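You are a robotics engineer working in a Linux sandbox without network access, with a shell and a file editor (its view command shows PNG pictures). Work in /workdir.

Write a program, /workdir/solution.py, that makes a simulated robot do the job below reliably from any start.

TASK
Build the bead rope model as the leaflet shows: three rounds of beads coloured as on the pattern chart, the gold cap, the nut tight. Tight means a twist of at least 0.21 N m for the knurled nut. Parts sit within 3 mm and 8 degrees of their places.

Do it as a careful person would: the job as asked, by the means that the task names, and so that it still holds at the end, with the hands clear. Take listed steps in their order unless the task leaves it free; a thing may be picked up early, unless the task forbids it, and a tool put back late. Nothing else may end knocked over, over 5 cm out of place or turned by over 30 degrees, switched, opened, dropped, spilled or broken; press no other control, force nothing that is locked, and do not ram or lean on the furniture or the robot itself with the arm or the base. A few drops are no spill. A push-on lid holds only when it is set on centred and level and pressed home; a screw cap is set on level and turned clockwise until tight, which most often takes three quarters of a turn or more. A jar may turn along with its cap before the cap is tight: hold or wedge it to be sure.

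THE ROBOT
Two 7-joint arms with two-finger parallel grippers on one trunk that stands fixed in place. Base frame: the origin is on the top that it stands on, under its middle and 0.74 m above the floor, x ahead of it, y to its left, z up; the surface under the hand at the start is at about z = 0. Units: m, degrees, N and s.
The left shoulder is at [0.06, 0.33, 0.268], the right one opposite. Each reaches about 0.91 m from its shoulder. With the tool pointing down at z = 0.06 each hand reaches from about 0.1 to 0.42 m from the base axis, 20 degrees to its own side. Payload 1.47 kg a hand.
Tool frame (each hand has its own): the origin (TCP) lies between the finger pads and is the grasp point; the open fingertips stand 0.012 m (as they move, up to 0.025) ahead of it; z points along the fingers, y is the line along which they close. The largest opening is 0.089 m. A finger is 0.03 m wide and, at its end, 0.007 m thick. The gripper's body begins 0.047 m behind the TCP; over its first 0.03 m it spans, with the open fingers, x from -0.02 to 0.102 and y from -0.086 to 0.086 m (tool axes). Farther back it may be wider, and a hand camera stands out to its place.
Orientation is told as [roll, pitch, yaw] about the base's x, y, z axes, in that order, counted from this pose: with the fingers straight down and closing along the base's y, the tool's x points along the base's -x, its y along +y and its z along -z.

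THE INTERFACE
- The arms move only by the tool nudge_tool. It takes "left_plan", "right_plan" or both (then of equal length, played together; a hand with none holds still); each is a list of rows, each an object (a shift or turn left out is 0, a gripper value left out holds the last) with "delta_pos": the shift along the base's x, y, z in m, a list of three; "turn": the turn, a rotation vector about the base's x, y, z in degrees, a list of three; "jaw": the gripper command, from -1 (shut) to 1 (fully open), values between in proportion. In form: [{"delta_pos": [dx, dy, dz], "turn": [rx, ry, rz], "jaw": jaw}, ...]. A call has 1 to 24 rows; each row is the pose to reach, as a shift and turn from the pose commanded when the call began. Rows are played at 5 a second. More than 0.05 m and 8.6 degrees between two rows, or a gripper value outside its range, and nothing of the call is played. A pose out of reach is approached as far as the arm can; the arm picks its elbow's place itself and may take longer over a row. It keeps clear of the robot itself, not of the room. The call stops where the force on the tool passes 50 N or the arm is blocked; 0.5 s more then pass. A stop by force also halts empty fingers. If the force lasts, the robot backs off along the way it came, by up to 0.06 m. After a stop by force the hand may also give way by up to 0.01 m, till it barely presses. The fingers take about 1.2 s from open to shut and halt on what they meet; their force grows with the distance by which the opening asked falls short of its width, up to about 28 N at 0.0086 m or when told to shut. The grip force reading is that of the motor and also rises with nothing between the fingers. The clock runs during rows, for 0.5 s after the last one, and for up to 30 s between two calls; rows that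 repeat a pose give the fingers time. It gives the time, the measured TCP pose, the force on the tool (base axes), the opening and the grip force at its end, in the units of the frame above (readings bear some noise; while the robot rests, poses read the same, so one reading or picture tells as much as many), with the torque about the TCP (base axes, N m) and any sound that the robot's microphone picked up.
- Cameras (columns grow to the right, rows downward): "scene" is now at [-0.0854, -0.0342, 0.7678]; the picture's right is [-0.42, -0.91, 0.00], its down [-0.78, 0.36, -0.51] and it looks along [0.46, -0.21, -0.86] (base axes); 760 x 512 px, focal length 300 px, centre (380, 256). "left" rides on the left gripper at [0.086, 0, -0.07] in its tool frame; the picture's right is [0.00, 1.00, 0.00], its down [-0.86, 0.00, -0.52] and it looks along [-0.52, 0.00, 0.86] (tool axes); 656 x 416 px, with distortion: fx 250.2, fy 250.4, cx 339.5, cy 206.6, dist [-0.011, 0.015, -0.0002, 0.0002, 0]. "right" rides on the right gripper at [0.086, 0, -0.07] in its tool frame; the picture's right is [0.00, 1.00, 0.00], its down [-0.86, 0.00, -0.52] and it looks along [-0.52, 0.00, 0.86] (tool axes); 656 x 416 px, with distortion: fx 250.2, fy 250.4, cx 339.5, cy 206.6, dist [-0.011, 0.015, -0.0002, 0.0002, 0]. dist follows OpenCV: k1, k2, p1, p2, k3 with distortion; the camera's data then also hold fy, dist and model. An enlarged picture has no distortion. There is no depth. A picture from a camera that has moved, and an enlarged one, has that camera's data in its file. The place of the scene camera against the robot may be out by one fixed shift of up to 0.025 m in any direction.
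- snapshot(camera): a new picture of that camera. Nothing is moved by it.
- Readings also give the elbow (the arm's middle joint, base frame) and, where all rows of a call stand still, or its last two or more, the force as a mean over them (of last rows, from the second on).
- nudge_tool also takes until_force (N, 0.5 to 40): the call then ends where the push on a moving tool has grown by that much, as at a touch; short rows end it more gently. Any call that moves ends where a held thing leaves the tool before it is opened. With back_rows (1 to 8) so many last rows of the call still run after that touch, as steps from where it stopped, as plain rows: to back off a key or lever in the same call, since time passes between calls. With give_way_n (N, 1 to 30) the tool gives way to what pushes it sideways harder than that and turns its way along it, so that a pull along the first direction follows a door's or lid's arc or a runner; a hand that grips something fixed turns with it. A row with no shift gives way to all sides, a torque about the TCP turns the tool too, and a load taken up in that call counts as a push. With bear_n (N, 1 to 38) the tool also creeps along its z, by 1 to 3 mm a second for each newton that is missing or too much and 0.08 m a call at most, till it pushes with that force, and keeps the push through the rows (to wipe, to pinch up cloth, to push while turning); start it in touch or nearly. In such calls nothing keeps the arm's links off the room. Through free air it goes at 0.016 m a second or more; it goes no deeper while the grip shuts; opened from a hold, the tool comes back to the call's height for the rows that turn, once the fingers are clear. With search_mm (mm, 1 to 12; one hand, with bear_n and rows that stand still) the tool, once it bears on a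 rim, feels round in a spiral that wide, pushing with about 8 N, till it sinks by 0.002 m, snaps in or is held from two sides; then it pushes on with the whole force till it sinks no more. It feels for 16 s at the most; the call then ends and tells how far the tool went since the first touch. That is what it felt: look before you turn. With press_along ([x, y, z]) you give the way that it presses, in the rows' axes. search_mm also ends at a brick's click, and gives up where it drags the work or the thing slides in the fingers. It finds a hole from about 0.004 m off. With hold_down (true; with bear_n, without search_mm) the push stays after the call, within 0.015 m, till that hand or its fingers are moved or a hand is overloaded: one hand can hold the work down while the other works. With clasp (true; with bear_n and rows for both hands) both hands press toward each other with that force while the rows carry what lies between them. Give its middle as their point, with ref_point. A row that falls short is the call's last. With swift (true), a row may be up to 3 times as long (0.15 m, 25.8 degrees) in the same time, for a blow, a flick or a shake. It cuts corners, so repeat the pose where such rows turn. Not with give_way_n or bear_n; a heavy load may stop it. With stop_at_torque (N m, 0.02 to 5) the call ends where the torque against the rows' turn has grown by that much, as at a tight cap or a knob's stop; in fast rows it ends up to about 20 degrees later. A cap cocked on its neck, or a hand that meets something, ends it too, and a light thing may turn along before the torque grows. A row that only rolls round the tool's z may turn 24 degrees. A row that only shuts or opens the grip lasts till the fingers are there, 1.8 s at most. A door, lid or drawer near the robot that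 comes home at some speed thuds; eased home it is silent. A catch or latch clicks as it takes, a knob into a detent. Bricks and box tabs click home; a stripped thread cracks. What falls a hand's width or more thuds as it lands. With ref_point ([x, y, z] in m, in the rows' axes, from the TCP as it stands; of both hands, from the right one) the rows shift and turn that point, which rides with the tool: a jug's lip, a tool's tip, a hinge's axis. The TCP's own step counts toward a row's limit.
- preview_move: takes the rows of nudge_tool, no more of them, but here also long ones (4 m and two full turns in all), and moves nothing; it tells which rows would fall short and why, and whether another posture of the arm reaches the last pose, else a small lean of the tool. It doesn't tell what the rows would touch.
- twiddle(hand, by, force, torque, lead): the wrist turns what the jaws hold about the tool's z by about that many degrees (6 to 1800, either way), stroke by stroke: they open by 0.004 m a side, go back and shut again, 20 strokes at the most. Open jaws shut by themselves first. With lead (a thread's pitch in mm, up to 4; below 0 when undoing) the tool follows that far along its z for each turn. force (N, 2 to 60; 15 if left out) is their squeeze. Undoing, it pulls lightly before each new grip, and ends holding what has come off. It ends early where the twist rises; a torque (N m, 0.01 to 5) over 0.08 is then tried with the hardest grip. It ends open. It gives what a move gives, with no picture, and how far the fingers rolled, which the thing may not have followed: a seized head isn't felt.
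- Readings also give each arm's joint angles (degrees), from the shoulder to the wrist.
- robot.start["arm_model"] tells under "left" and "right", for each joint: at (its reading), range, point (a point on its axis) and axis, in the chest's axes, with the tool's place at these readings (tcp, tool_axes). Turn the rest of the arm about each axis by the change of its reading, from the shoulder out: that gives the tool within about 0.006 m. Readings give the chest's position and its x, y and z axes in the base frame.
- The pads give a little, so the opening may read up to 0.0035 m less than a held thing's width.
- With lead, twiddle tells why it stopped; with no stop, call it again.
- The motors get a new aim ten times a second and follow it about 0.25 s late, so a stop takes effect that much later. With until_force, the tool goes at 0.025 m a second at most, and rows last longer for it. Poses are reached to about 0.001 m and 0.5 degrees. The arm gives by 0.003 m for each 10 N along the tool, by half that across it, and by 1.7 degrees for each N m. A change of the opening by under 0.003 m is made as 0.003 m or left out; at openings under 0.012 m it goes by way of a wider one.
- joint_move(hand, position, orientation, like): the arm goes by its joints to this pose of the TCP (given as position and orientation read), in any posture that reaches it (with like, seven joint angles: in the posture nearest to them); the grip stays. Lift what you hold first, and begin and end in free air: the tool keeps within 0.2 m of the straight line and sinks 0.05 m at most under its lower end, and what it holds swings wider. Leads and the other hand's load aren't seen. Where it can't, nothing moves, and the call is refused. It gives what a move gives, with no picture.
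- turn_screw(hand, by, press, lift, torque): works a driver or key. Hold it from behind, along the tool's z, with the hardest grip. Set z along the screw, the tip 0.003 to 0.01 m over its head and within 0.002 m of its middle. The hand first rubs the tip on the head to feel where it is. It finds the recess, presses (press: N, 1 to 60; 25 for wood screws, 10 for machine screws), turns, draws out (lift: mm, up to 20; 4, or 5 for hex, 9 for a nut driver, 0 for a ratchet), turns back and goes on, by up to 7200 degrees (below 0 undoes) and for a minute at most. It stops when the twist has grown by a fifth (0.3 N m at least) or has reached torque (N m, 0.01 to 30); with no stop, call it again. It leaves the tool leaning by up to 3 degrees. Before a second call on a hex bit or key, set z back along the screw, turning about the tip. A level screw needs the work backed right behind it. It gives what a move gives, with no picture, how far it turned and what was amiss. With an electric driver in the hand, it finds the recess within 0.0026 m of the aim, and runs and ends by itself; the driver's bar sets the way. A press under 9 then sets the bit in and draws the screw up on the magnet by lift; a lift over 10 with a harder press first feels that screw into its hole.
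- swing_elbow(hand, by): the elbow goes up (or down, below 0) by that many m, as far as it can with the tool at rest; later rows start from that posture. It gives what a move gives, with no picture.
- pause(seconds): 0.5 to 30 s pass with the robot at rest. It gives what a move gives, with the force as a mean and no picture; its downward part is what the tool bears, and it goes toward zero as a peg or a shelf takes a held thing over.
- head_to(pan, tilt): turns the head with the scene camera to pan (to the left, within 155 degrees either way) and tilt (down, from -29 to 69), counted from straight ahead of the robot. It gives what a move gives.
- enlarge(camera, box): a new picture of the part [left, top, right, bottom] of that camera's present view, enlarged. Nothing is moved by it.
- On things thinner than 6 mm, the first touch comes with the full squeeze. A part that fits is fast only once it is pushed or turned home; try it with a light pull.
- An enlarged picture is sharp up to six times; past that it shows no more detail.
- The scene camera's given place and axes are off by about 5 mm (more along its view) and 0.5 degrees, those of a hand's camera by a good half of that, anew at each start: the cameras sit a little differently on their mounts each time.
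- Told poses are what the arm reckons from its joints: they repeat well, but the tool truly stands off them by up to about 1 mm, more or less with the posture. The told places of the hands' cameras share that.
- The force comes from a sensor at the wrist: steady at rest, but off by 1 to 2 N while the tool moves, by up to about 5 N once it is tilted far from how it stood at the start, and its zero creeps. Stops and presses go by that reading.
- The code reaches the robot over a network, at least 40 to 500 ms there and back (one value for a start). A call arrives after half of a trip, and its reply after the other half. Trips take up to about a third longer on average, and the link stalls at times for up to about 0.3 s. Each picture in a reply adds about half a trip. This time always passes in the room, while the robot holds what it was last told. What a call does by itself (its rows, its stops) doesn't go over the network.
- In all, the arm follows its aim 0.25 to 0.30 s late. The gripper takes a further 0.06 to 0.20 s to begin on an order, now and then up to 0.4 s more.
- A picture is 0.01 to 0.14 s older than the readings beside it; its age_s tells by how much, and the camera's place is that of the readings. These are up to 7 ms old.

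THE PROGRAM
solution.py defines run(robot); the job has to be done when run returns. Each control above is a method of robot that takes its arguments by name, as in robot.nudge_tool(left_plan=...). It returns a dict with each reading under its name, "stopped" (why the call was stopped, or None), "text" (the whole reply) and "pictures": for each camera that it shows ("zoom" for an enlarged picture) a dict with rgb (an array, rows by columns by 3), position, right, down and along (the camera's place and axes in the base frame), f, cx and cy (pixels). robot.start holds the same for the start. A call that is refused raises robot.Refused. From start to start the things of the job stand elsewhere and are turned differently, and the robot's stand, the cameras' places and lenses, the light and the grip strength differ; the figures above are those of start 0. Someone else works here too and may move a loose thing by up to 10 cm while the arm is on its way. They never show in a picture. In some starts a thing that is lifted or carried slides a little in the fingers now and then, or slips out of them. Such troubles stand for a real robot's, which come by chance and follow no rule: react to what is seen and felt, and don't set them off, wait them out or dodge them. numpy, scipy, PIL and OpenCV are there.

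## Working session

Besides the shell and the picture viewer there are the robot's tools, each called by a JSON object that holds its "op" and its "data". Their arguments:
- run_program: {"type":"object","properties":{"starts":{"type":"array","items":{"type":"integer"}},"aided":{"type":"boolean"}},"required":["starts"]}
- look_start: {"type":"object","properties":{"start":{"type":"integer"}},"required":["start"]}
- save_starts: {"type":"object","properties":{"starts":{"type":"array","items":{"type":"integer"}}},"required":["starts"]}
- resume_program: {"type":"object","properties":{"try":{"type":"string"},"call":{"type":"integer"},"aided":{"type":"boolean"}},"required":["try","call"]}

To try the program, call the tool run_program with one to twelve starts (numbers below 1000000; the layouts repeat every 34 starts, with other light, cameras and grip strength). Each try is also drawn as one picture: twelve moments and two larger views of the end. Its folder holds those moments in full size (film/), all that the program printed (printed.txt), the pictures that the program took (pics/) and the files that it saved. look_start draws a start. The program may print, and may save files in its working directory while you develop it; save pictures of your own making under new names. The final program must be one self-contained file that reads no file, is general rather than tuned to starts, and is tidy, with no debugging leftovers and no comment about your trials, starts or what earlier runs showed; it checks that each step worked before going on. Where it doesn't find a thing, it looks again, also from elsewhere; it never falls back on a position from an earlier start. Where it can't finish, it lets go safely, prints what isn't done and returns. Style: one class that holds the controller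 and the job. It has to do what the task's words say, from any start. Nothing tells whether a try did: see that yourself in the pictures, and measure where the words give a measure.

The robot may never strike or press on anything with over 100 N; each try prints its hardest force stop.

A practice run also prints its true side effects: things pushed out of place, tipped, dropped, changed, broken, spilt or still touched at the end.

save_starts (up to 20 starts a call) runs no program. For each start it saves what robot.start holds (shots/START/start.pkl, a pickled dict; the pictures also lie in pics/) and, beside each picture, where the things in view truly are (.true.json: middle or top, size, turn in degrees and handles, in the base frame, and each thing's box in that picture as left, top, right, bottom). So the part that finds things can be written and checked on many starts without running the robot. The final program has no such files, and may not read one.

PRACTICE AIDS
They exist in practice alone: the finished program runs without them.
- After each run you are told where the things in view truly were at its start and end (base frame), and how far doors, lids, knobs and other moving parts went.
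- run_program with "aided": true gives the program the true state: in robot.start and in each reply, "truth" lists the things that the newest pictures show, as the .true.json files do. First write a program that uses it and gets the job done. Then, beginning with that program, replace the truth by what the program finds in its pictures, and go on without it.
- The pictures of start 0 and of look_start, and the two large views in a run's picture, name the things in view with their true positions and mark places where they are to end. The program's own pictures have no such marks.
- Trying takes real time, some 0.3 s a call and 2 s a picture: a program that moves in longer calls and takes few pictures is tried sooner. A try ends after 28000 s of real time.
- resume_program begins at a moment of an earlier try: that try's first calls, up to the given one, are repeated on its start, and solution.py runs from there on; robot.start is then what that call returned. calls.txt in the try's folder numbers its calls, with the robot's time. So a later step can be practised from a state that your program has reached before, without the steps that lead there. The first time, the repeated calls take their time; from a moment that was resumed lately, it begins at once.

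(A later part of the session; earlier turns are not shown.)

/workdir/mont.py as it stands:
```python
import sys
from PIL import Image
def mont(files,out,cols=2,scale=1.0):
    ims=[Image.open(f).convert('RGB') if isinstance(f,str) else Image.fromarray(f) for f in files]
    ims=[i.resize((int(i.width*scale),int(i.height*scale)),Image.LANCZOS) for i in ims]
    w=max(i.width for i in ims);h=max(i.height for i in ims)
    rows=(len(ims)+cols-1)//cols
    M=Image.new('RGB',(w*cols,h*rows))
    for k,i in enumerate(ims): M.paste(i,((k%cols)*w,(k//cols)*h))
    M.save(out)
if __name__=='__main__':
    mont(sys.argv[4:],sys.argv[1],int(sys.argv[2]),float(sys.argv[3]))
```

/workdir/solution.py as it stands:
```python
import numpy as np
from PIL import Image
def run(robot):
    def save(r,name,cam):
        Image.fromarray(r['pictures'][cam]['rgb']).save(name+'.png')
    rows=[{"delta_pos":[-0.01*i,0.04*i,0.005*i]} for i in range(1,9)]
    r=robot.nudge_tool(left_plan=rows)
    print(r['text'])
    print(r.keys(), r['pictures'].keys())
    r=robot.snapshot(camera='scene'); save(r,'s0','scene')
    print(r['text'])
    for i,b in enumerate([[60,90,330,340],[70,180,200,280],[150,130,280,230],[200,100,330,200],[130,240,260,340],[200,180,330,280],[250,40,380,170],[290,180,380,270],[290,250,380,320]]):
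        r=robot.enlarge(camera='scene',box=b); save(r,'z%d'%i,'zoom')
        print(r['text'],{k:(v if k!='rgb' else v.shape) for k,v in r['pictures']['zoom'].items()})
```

View /workdir/v/a.png

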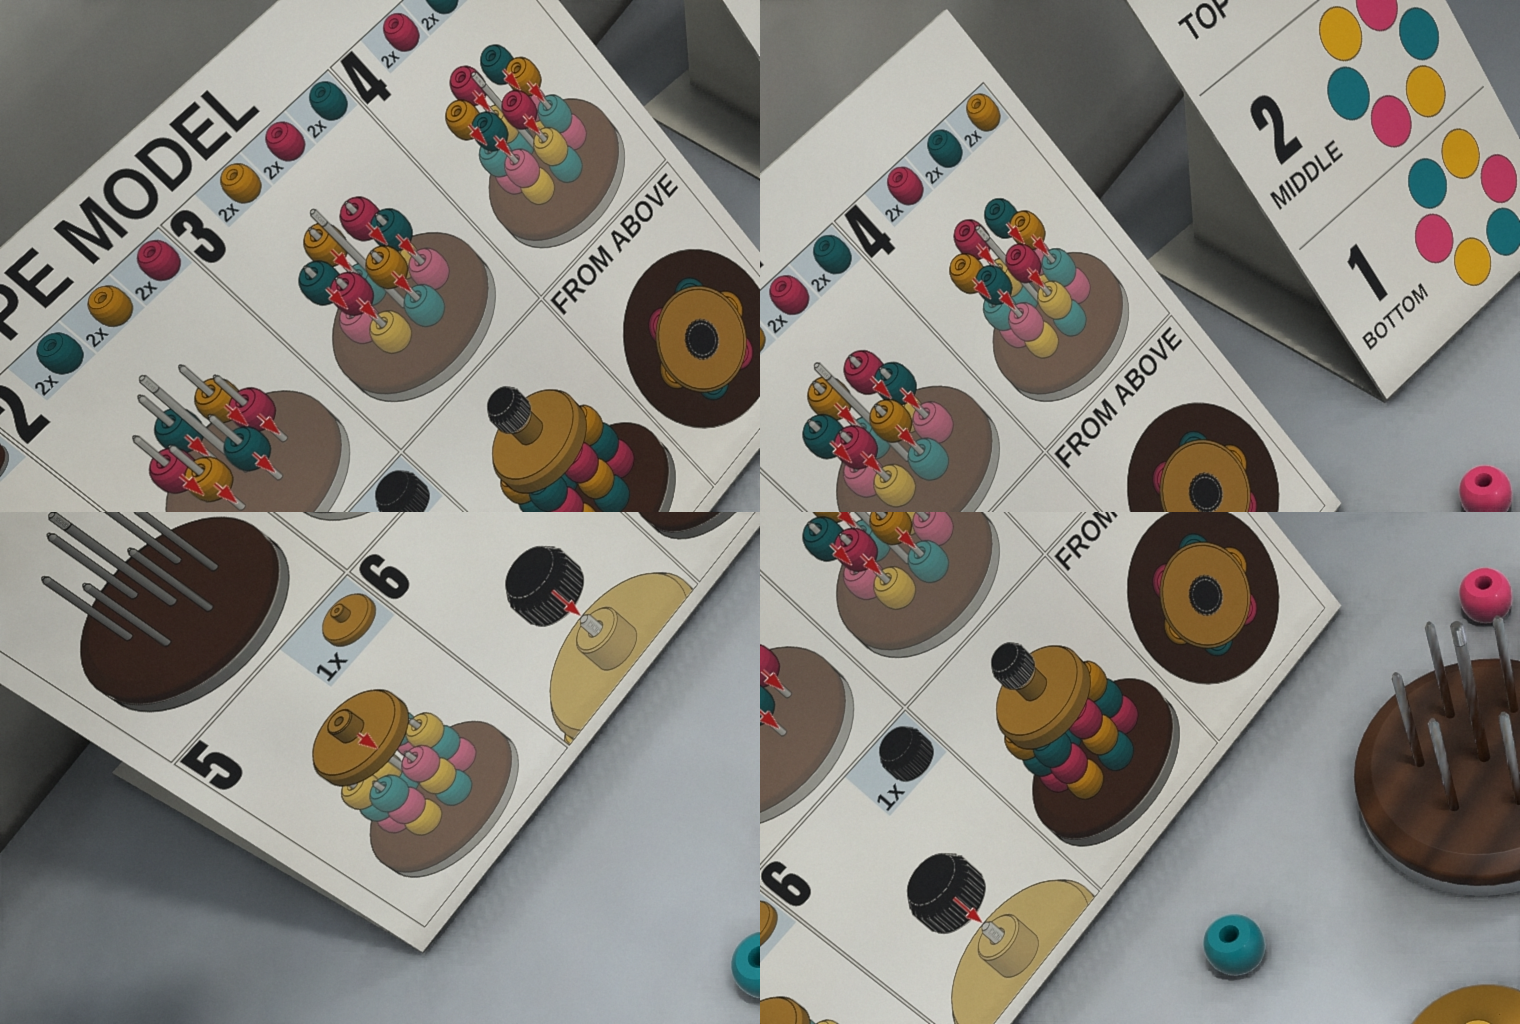

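View /workdir/v/b.png

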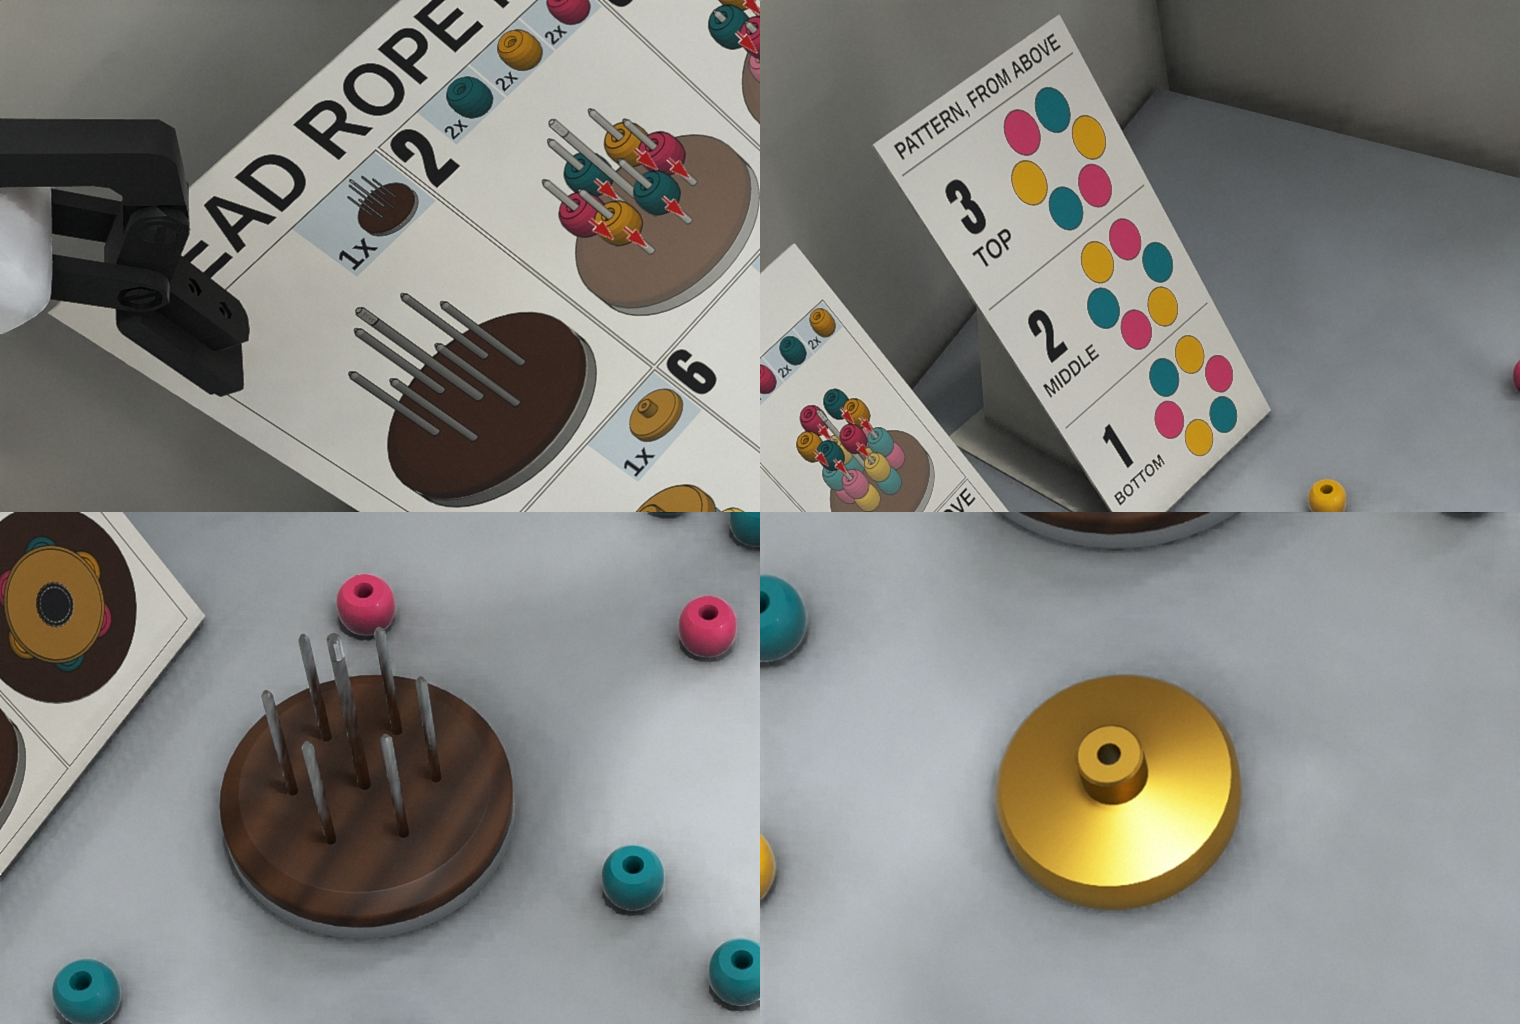

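```bash
cd /workdir; python3 -c "
import pickle,json,numpy as np
from mont import mont
ims=[]
for s in range(20):
    d=pickle.load(open(f'shots/{s}/start.pkl','rb'))
    ims.append(d['pictures']['scene']['rgb'])
    t=json.load(open(f'shots/{s}/pics/000_scene.true.json'))['things']
    b=np.array([x['centre'][:2] for x in t if 'bead' in x['name']])
    st=[x for x in t if 'bead' not in x['name']]
    print(s,[(x['name'],x['centre'],x['size'],x['yaw']) for x in st],len(b),b.min(0),b.max(0),'L',d['left_position'],'R',d['right_position'],d['head pan, tilt'],d['pictures']['scene']['f'],d['pictures']['left']['f'],d['pictures']['right']['f'], d['chest position'])
mont(ims[:6],'v/a.png',2,1)
mont(ims[6:20],'v/b.png',4,0.6)
"
```

```text
0 [('pin stand', [0.485, -0.253, 0.068], [0.136, 0.136, 0.135], 133.0)] 15 [ 0.155 -0.566] [ 0.816 -0.163] L [0.4561, -0.0792, 0.2558] R [0.4036, -0.4865, 0.3127] [-24.6, 59.3] 299.8 250.2 250.2 [-0.0, 0.0001, 0.2682]
1 [('pin stand', [0.428, -0.128, 0.068], [0.136, 0.136, 0.135], -47.0)] 15 [ 0.131 -0.524] [0.67  0.055] L [0.3889, -0.045, 0.3124] R [0.4408, -0.4943, 0.3452] [-22.9, 61.0] 343.9 250.2 250.2 [-0.0, 0.0001, 0.2679]
2 [('pin stand', [0.474, -0.219, 0.068], [0.136, 0.136, 0.135], -45.0)] 15 [ 0.203 -0.531] [ 0.633 -0.015] L [0.4625, 0.0044, 0.3381] R [0.4063, -0.416, 0.2825] [-24.3, 60.9] 307.7 250.2 250.2 [0.0, -0.0002, 0.2681]
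3 [('pin stand', [0.391, -0.193, 0.068], [0.136, 0.136, 0.135], -130.0)] 15 [ 0.168 -0.608] [0.647 0.024] L [0.3861, -0.0645, 0.306] R [0.3562, -0.5129, 0.2553] [-18.0, 60.8] 351.2 250.2 250.2 [0.0002, 0.0001, 0.2681]
4 [('pin stand', [0.476, -0.298, 0.068], [0.136, 0.136, 0.135], -140.0)] 15 [ 0.079 -0.636] [0.652 0.075] L [0.4603, -0.043, 0.2573] R [0.2951, -0.4192, 0.2978] [-28.1, 61.9] 359.8 250.2 250.2 [-0.0001, -0.0003, 0.2679]
5 [('pin stand', [0.488, -0.264, 0.068], [0.136, 0.136, 0.135], -62.0)] 15 [ 0.148 -0.536] [0.673 0.096] L [0.4603, -0.0453, 0.2243] R [0.4066, -0.495, 0.2598] [-27.4, 61.3] 318.8 250.2 250.2 [-0.0, 0.0, 0.268]
6 [('pin stand', [0.457, -0.196, 0.068], [0.136, 0.136, 0.135], 137.0)] 15 [ 0.105 -0.47 ] [ 0.733 -0.051] L [0.3851, -0.0714, 0.3247] R [0.4081, -0.4939, 0.2733] [-22.0, 60.0] 287.5 250.2 250.2 [-0.0001, 0.0001, 0.268]
7 [('pin stand', [0.459, -0.252, 0.068], [0.136, 0.136, 0.135], -46.0)] 15 [ 0.222 -0.48 ] [0.69  0.093] L [0.4627, 0.0001, 0.2538] R [0.4355, -0.4553, 0.3239] [-20.5, 55.5] 356.0 250.2 250.2 [-0.0001, 0.0001, 0.2678]
8 [('pin stand', [0.522, -0.187, 0.068], [0.136, 0.136, 0.135], -128.0)] 15 [ 0.165 -0.596] [ 0.827 -0.006] L [0.4621, -0.0277, 0.3227] R [0.4224, -0.4814, 0.2462] [-17.1, 57.3] 377.7 250.2 250.2 [-0.0001, 0.0002, 0.268]
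9 [('pin stand', [0.474, -0.219, 0.068], [0.136, 0.136, 0.135], -45.0)] 15 [ 0.121 -0.64 ] [ 0.738 -0.093] L [0.4628, -0.002, 0.2672] R [0.3873, -0.4144, 0.3526] [-14.3, 58.9] 331.6 250.2 250.2 [-0.0, 0.0, 0.268]
10 [('pin stand', [0.388, -0.226, 0.068], [0.136, 0.136, 0.135], -44.0)] 15 [ 0.173 -0.651] [0.772 0.038] L [0.4624, -0.0133, 0.3005] R [0.3734, -0.5205, 0.3544] [-37.0, 61.2] 332.9 250.2 250.2 [0.0001, -0.0, 0.2681]Traceback (most recent call last):
  File "<string>", line 11, in <module>
    print(s,[(x['name'],x['centre'],x['size'],x['yaw']) for x in st],len(b),b.min(0),b.max(0),'L',d['left_position'],'R',d['right_position'],d['head pan, tilt'],d['pictures']['scene']['f'],d['pictures']['left']['f'],d['pictures']['right']['f'], d['chest position'])
                                                                                                                                             ~^^^^^^^^^^^^^^^^^^
KeyError: 'head pan, tilt'
```

View /workdir/v/a.png

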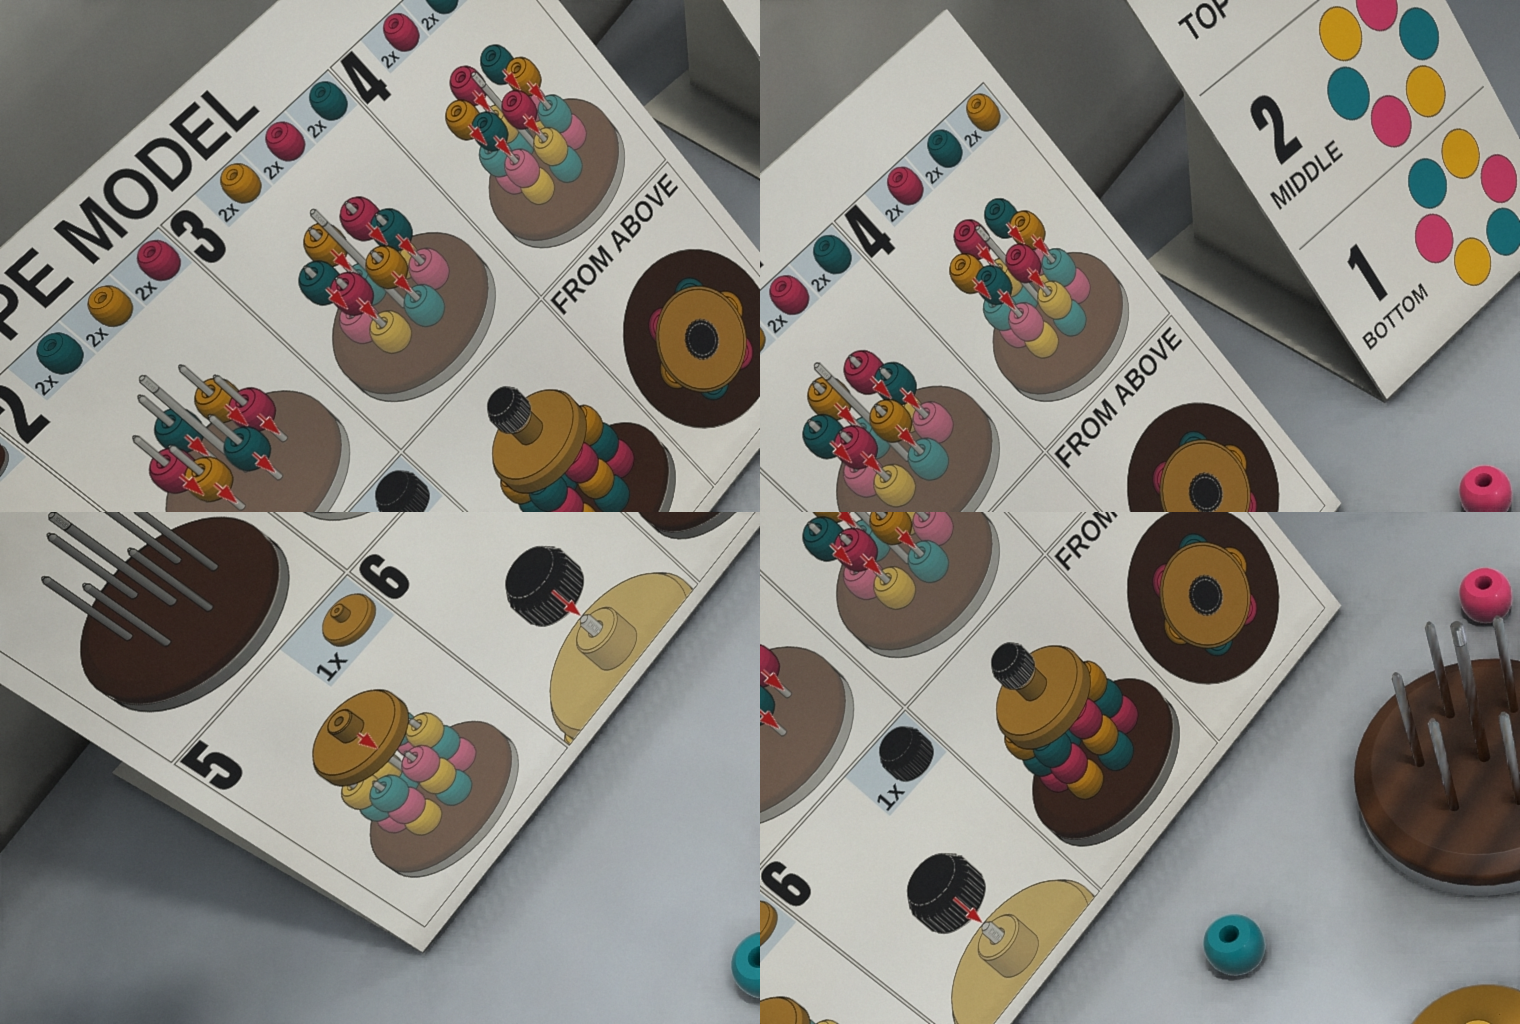

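View /workdir/v/b.png

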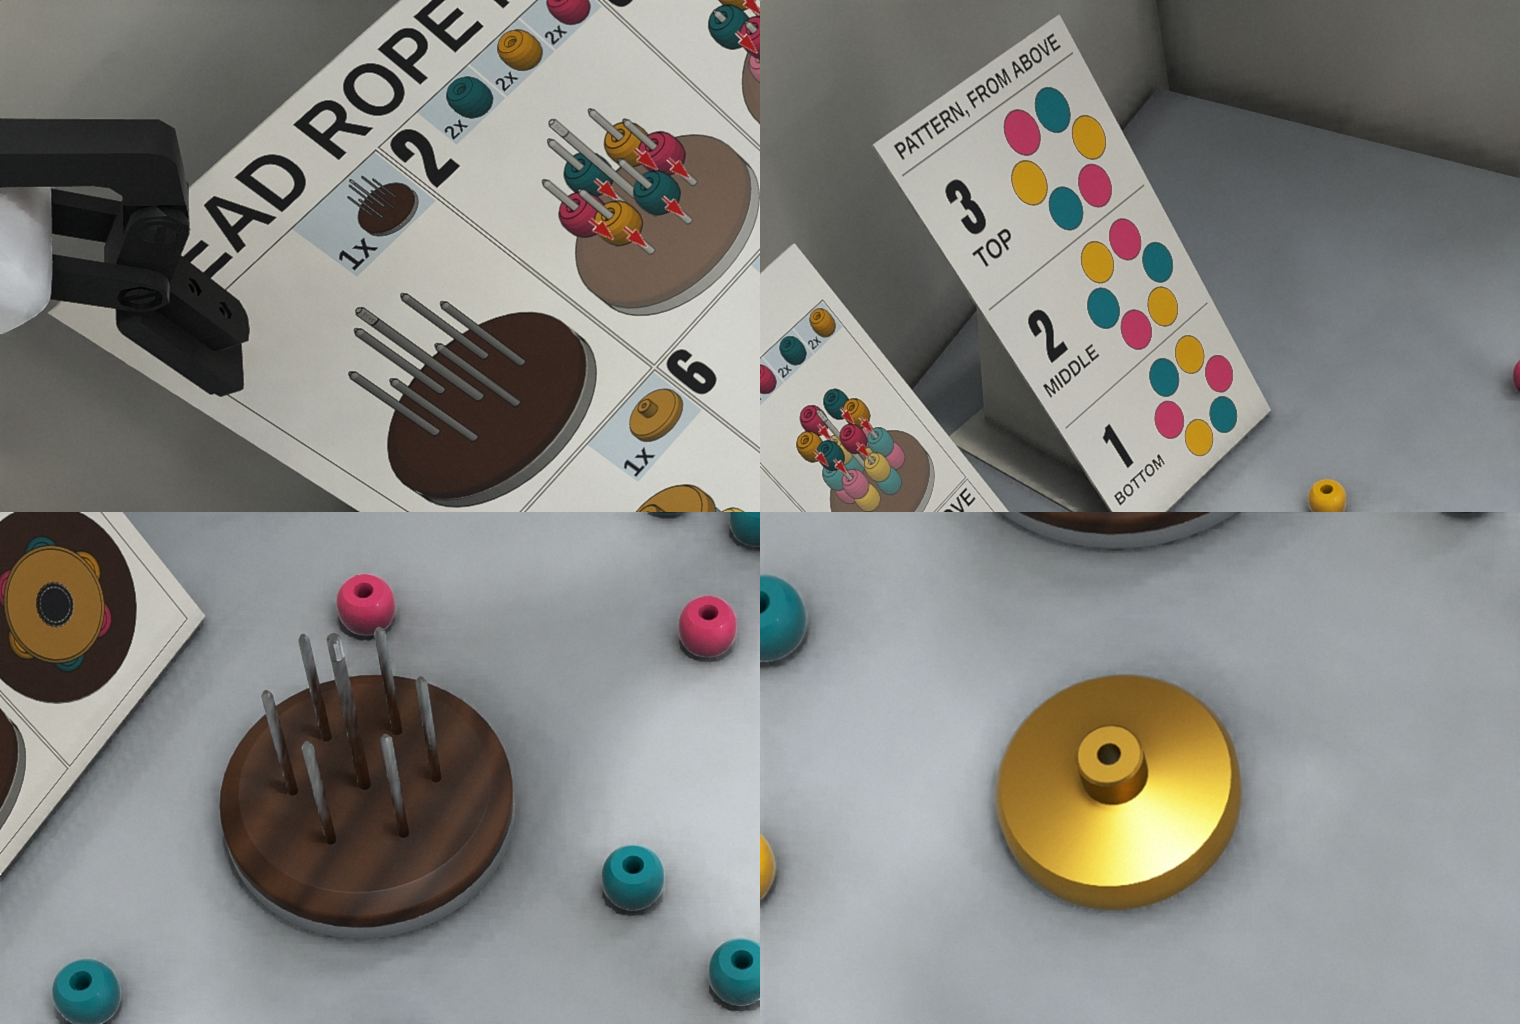

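```bash
cd /workdir; python3 -c "
import pickle,json,numpy as np
from mont import mont
ims=[]
for s in range(20):
    d=pickle.load(open(f'shots/{s}/start.pkl','rb'))
    ims.append(d['pictures']['scene']['rgb'])
    t=json.load(open(f'shots/{s}/pics/000_scene.true.json'))['things']
    b=np.array([x['centre'][:2] for x in t if 'bead' in x['name']])
    st=[x for x in t if 'bead' not in x['name']]
    p=d['pictures']['scene']
    print(s,[(x['centre'][:2],x['yaw']) for x in st],len(b),b.min(0),b.max(0),d.get('head pan, tilt'),p['f'],p['position'],p['along'],p['rgb'].shape)
mont(ims[2:20],'v/c.png',4,0.62)
"
```

```text
0 [([0.485, -0.253], 133.0)] 15 [ 0.155 -0.566] [ 0.816 -0.163] [-24.6, 59.3] 299.8 [-0.0854 -0.0342  0.7678] [ 0.4638 -0.2127 -0.86  ] (512, 760, 3)
1 [([0.428, -0.128], -47.0)] 15 [ 0.131 -0.524] [0.67  0.055] [-22.9, 61.0] 343.9 [-0.087  -0.0309  0.7655] [ 0.4463 -0.1888 -0.8747] (512, 760, 3)
2 [([0.474, -0.219], -45.0)] 15 [ 0.203 -0.531] [ 0.633 -0.015] [-24.3, 60.9] 307.7 [-0.0876 -0.0328  0.7656] [ 0.4434 -0.2005 -0.8736] (512, 760, 3)
3 [([0.391, -0.193], -130.0)] 15 [ 0.168 -0.608] [0.647 0.024] [-18.0, 60.8] 351.2 [-0.0842 -0.0246  0.7658] [ 0.4642 -0.1508 -0.8728] (512, 760, 3)
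4 [([0.476, -0.298], -140.0)] 15 [ 0.079 -0.636] [0.652 0.075] [-28.1, 61.9] 359.8 [-0.0913 -0.0368  0.7642] [ 0.4155 -0.2221 -0.8821] (512, 760, 3)
5 [([0.488, -0.264], -62.0)] 15 [ 0.148 -0.536] [0.673 0.096] [-27.4, 61.3] 318.8 [-0.09   -0.0363  0.7651] [ 0.4268 -0.2213 -0.8769] (512, 760, 3)
6 [([0.457, -0.196], 137.0)] 15 [ 0.105 -0.47 ] [ 0.733 -0.051] [-22.0, 60.0] 287.5 [-0.0848 -0.0303  0.7669] [ 0.4643 -0.1872 -0.8656] (512, 760, 3)
7 [([0.459, -0.252], -46.0)] 15 [ 0.222 -0.48 ] [0.69  0.093] [-20.5, 55.5] 356.0 [-0.0779 -0.0307  0.7734] [ 0.53   -0.1986 -0.8244] (512, 760, 3)
8 [([0.522, -0.187], -128.0)] 15 [ 0.165 -0.596] [ 0.827 -0.006] [-17.1, 57.3] 377.7 [-0.0787 -0.0249  0.7708] [ 0.5163 -0.1584 -0.8416] (512, 760, 3)
9 [([0.474, -0.219], -45.0)] 15 [ 0.121 -0.64 ] [ 0.738 -0.093] [-14.3, 58.9] 331.6 [-0.0799 -0.0205  0.7684] [ 0.5004 -0.128  -0.8563] (512, 760, 3)
10 [([0.388, -0.226], -44.0)] 15 [ 0.173 -0.651] [0.772 0.038] [-37.0, 61.2] 332.9 [-0.0969 -0.0475  0.7651] [ 0.3845 -0.2896 -0.8765] (512, 760, 3)
11 [([0.481, -0.252], -135.0)] 15 [ 0.153 -0.511] [0.653 0.019] None 618.2 [ 0.0985 -0.2781  1.0689] [ 0.2996  0.0807 -0.9506] (512, 760, 3)
12 [([0.474, -0.219], -45.0)] 15 [ 0.167 -0.559] [ 0.687 -0.07 ] [-16.5, 57.9] 291.7 [-0.0794 -0.024   0.7698] [ 0.5091 -0.1512 -0.8473] (512, 760, 3)
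13 [([0.358, -0.162], 35.0)] 15 [ 0.099 -0.5  ] [0.618 0.132] [-20.7, 61.3] 289.8 [-0.0862 -0.0278  0.7651] [ 0.4491 -0.1695 -0.8772] (512, 760, 3)
14 [([0.479, -0.205], -35.0)] 15 [ 0.059 -0.607] [0.724 0.003] [-24.7, 61.5] 326.4 [-0.0887 -0.0327  0.7646] [ 0.4331 -0.1988 -0.8792] (512, 760, 3)
15 [([0.485, -0.145], -44.0)] 15 [ 0.057 -0.532] [0.636 0.061] [-38.8, 54.8] 297.3 [-0.0908 -0.0557  0.7746] [ 0.4494 -0.3613 -0.817 ] (512, 760, 3)
16 [([0.534, -0.209], 139.0)] 15 [ 0.272 -0.486] [ 0.778 -0.057] [-16.0, 59.2] 333.9 [-0.0811 -0.0225  0.7679] [ 0.4918 -0.1407 -0.8593] (512, 760, 3)
17 [([0.517, -0.187], 55.0)] 15 [ 0.139 -0.581] [ 0.735 -0.004] [-25.9, 60.0] 328.1 [-0.0873 -0.0353  0.7667] [ 0.449  -0.2184 -0.8664] (512, 760, 3)
18 [([0.416, -0.228], -138.0)] 15 [ 0.089 -0.606] [0.658 0.01 ] [-21.2, 60.2] 323.5 [-0.0849 -0.0292  0.7665] [ 0.463  -0.1799 -0.8679] (512, 760, 3)
19 [([0.404, -0.062], -50.0)] 15 [ 0.06  -0.554] [0.575 0.   ] None 447.5 [ 0.0052 -0.0919  1.0545] [ 0.2184 -0.0321 -0.9753] (512, 760, 3)
```

View /workdir/v/c.png

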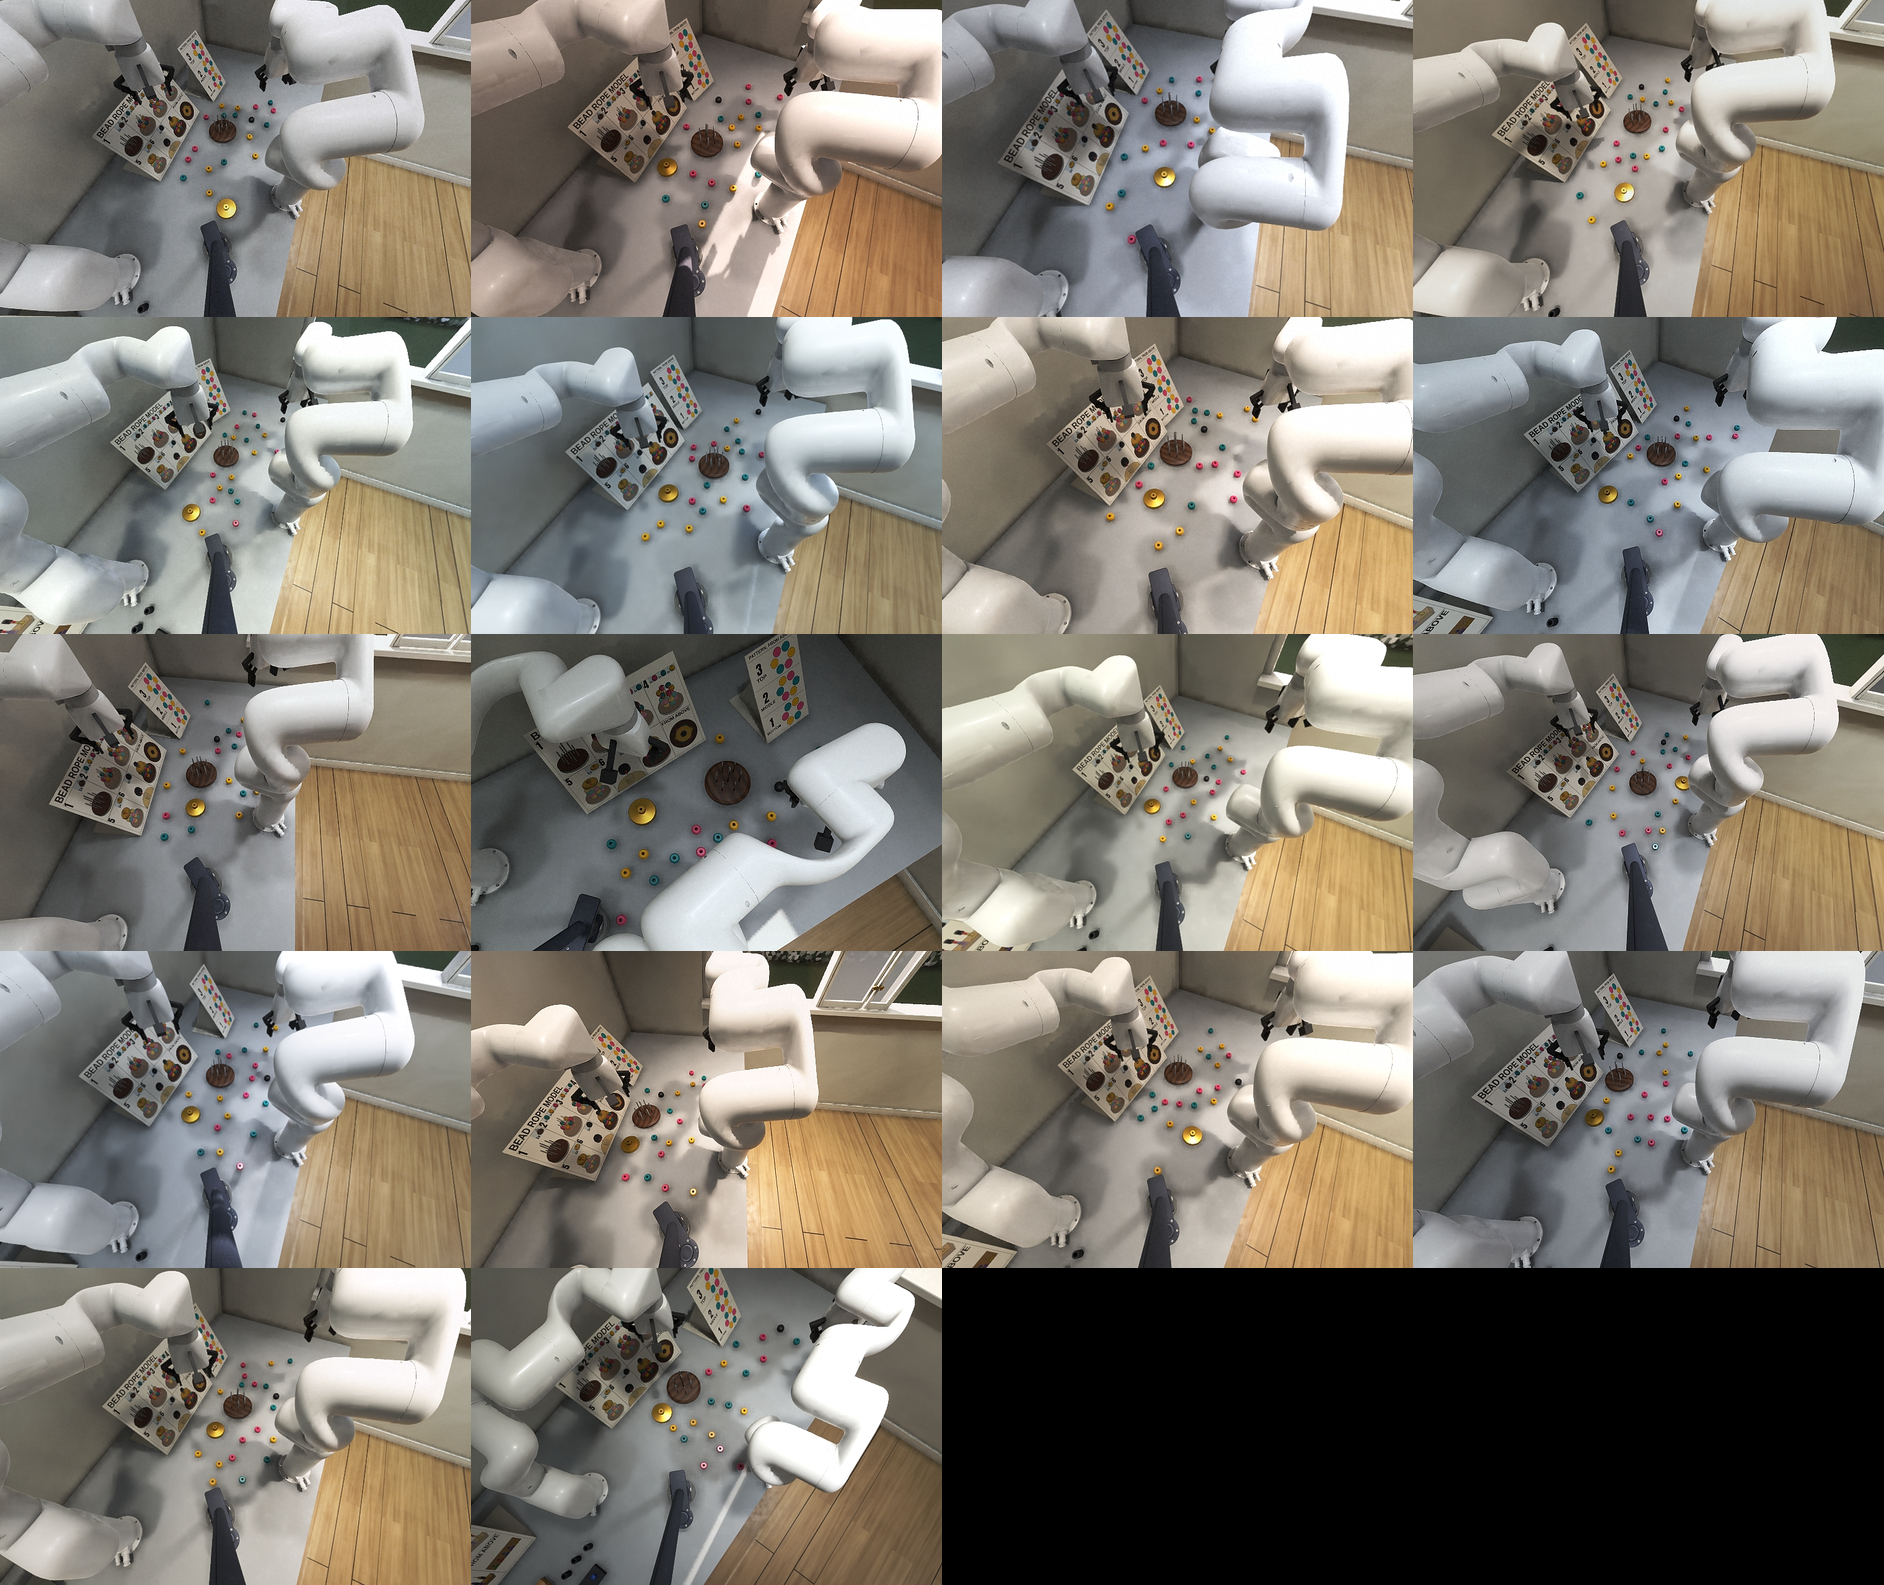

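```bash
cd /workdir; cat > lib.py <<'EOF'
import numpy as np, pickle, time
from scipy.spatial.transform import Rotation as Rot
R0=np.diag([-1.,1,-1])
def Rz(a): return Rot.from_euler('z',a,degrees=True).as_matrix()
class B:
    def __init__(s,robot):
        s.r=robot; s.st=dict(robot.start); s.n=0
    def upd(s,r):
        s.st.update(r)
        if r.get('stopped'): print('STOP',r['stopped'])
        return r
    def pose(s,h):
        return np.array(s.st[h+'_position']), Rot.from_euler('xyz',s.st[h+'_orientation'],degrees=True).as_matrix()@R0
    def yaw(s,h): return s.st[h+'_orientation'][2]
    def move(s,h,p=None,dyaw=0,jaw=None,step=0.04,**kw):
        p0,_=s.pose(h)
        d=np.zeros(3) if p is None else np.array(p)-p0
        n=int(max(1,np.ceil(np.linalg.norm(d)/step),np.ceil(abs(dyaw)/8)))
        k=int(np.ceil(n/24)); m=int(np.ceil(n/k))
        for j in range(k):
            rows=[{'delta_pos':list(d/k*(i+1)/m),'turn':[0,0,dyaw/k*(i+1)/m]} for i in range(m)]
            if jaw is not None:
                for x in rows: x['jaw']=jaw
            r=s.upd(s.r.nudge_tool(**{h+'_plan':rows},**kw))
            if r['stopped']: break
        s.show(h); return r
    def show(s,h):
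        t=s.st
        print(t['time_s'],h,t[h+'_position'],t[h+'_orientation'],'F',t[h+'_wrist_force'],'T',t[h+'_ft_torque'],'w',t[h+'_gripper_width'],t[h+'_finger_force'],'q',t[h+'_joint angles'],'el',t[h+'_elbow'])
    def snap(s,cam,box=None,name=None):
        r=s.r.snapshot(camera=cam) if box is None else s.r.enlarge(camera=cam,box=box)
        p=r['pictures'][cam if box is None else 'zoom']
        s.n+=1
        pickle.dump((p,{k:v for k,v in s.st.items() if k!='pictures'},r.get('truth')),open('p%02d.pkl'%s.n,'wb'))
        return p,r
EOF
cat lib.py > solution.py; cat >> solution.py <<'EOF'
def run(robot):
    b=B(robot)
    b.move('left',[0.3,0.3,0.35])
    S=np.array([0.428,-0.128,0])
    b.move('right',S+[0,0,0.3],dyaw=30)
    b.move('right',S+[0,0,0.17])
    for i in range(5):
        p,r=b.snap('right')
        if i==0: print(r.keys(), r.get('truth'))
        p,r=b.snap('right',[220,120,460,272])
        if i<4: b.move('right',None,dyaw=60)
    b.move('right',S+[0,0,0.25])
    b.move('right',[0.29,-0.08,0.25],dyaw=-120)
    b.move('right',[0.29,-0.08,0.1])
    p,r=b.snap('right'); print(r.get('truth'))
    p,r=b.snap('right',[220,60,460,212]); print(r.get('truth'))
    b.move('right',[0.29,-0.08,0.25])
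    b.move('right',[0.43,-0.39,0.25])
    b.move('right',[0.43,-0.39,0.07])
    p,r=b.snap('right'); print(r.get('truth'))
    p,r=b.snap('right',[220,60,460,212]); print(r.get('truth'))
    for j in [0,-0.3,-0.6,-1]:
        r=b.move('right',None,jaw=j)
        p,r=b.snap('right')
EOF
```

```text
(no output)
```

{"op": "run_program", "data": {"starts": [1], "aided": true}}

```text
start 1: the program ran to its end; ended at 38 s after 35 calls; force stops 0; side effects: none; picture: runs/004_start1/film.png
truly, at the start (base frame, m): pin stand middle [0.428, -0.128, 0.068], turned -47.0 degrees; pink model bead middle [0.346, -0.518, 0.011], turned 155.0 degrees; yellow model bead middle [0.61, -0.285, 0.011], turned -57.0 degrees; teal model bead middle [0.515, -0.369, 0.011], turned -50.0 degrees; pink model bead middle [0.131, -0.204, 0.011], turned -134.0 degrees; yellow model bead middle [0.297, 0.055, 0.011], turned 169.0 degrees; teal model bead middle [0.552, -0.335, 0.011], turned 162.0 degrees; teal model bead middle [0.342, -0.226, 0.011], turned -140.0 degrees; pink model bead middle [0.67, -0.486, 0.011], turned 1.0 degrees; yellow model bead middle [0.262, -0.348, 0.011], turned 21.0 degrees; teal model bead middle [0.277, -0.251, 0.011], turned -119.0 degrees; pink model bead middle [0.46, -0.317, 0.011], turned 5.0 degrees; yellow model bead middle [0.37, -0.461, 0.011], turned -176.0 degrees; yellow model bead middle [0.507, -0.524, 0.011], turned 31.0 degrees; teal model bead middle [0.382, 0.02, 0.011], turned -167.0 degrees; pink model bead middle [0.539, -0.166, 0.011], turned 167.0 degrees
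truly, at the end (base frame, m): pin stand middle [0.424, -0.186, 0.068], turned -46.0 degrees; pink model bead middle [0.346, -0.518, 0.011], turned 155.0 degrees; yellow model bead middle [0.61, -0.285, 0.011], turned -57.0 degrees; teal model bead middle [0.515, -0.369, 0.011], turned -50.0 degrees; pink model bead middle [0.131, -0.204, 0.011], turned -134.0 degrees; yellow model bead middle [0.297, 0.055, 0.011], turned 169.0 degrees; teal model bead middle [0.552, -0.335, 0.011], turned 162.0 degrees; teal model bead middle [0.342, -0.226, 0.011], turned -140.0 degrees; pink model bead middle [0.67, -0.486, 0.011], turned 1.0 degrees; yellow model bead middle [0.262, -0.348, 0.011], turned 21.0 degrees; teal model bead middle [0.277, -0.251, 0.011], turned -119.0 degrees; pink model bead middle [0.46, -0.317, 0.011], turned 5.0 degrees; yellow model bead middle [0.37, -0.461, 0.011], turned -176.0 degrees; yellow model bead middle [0.507, -0.524, 0.011], turned 31.0 degrees; teal model bead middle [0.382, 0.02, 0.011], turned -167.0 degrees; pink model bead middle [0.539, -0.166, 0.011], turned 167.0 degrees
'name': 'pink model bead', 'centre': [0.131, -0.204, 0.011], 'size': [0.029, 0.029, 0.022], 'yaw': -134.0, 'tilt': 0, 'foot_top_z': [0.0, 0.022]}, {'name': 'yellow model bead', 'centre': [0.297, 0.055, 0.011], 'size': [0.029, 0.029, 0.022], 'yaw': 169.0, 'tilt': 0, 'foot_top_z': [0.0, 0.022]}, {'name': 'teal model bead', 'centre': [0.552, -0.335, 0.011], 'size': [0.029, 0.029, 0.022], 'yaw': 162.0, 'tilt': 0, 'foot_top_z': [0.0, 0.022]}, {'name': 'teal model bead', 'centre': [0.342, -0.226, 0.011], 'size': [0.029, 0.029, 0.022], 'yaw': -140.0, 'tilt': 0, 'foot_top_z': [0.0, 0.022]}, {'name': 'pink model bead', 'centre': [0.67, -0.486, 0.011], 'size': [0.029,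 0.029, 0.022], 'yaw': 1.0, 'tilt': 0, 'foot_top_z': [0.0, 0.022]}, {'name': 'yellow model bead', 'centre': [0.262, -0.348, 0.011], 'size': [0.029, 0.029, 0.022], 'yaw': 21.0, 'tilt': 0, 'foot_top_z': [0.0, 0.022]}, {'name': 'teal model bead', 'centre': [0.277, -0.251, 0.011], 'size': [0.029, 0.029, 0.022], 'yaw': -119.0, 'tilt': 0, 'foot_top_z': [0.0, 0.022]}, {'name': 'pink model bead', 'centre': [0.46, -0.317, 0.011], 'size': [0.029, 0.029, 0.022], 'yaw': 5.0, 'tilt': 0, 'foot_top_z': [0.0, 0.022]}, {'name': 'yellow model bead', 'centre': [0.37, -0.461, 0.011], 'size': [0.029, 0.029, 0.022], 'yaw': -176.0, 'tilt': 0, 'foot_top_z': [0.0, 0.022]}, {'name': 'yellow model bead', 'centre': [0.507, -0.524, 0.011], 'size': [0.029, 0.029, 0.022], 'yaw': 31.0, 'tilt': 0, 'foot_top_z': [0.0, 0.022]}, {'name': 'teal model bead', 'centre': [0.382, 0.02, 0.011], 'size': [0.029, 0.029, 0.022], 'yaw': -167.0, 'tilt': 0, 'foot_top_z': [0.0, 0.022]}, {'name': 'pink model bead', 'centre': [0.539, -0.166, 0.011], 'size': [0.029, 0.029, 0.022], 'yaw': 167.0, 'tilt': 0, 'foot_top_z': [0.0, 0.022]}]
33.4 right [0.4297, -0.3913, 0.0697] [-0.1, 0.2, 150.2] F [0.1, -0.1, 0.0] T [0.01, 0.0, 0.0] w 0.0445 0.0 q [-59.5, -1.6, 50.3, 148.2, 2.3, 32.6, 18.7] el [0.1081, -0.3309, 0.5618]
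34.9 right [0.4296, -0.3913, 0.0697] [-0.1, 0.2, 150.2] F [0.0, 0.1, -0.1] T [-0.01, 0.0, 0.01] w 0.0314 0.0 q [-59.5, -1.6, 50.3, 148.2, 2.3, 32.6, 18.7] el [0.1081, -0.3309, 0.5618]
36.3 right [0.4296, -0.3913, 0.0696] [-0.1, 0.2, 150.2] F [-0.1, 0.2, -0.1] T [-0.03, -0.02, 0.0] w 0.0173 0.1 q [-59.5, -1.6, 50.3, 148.2, 2.3, 32.6, 18.7] el [0.1081, -0.3309, 0.5618]
37.8 right [0.4297, -0.3913, 0.0696] [-0.1, 0.2, 150.2] F [-0.2, 0.1, -0.1] T [-0.02, -0.03, 0.0] w 0.0 20.7 q [-59.5, -1.6, 50.3, 148.2, 2.3, 32.6, 18.8] el [0.1081, -0.3309, 0.5618]
```

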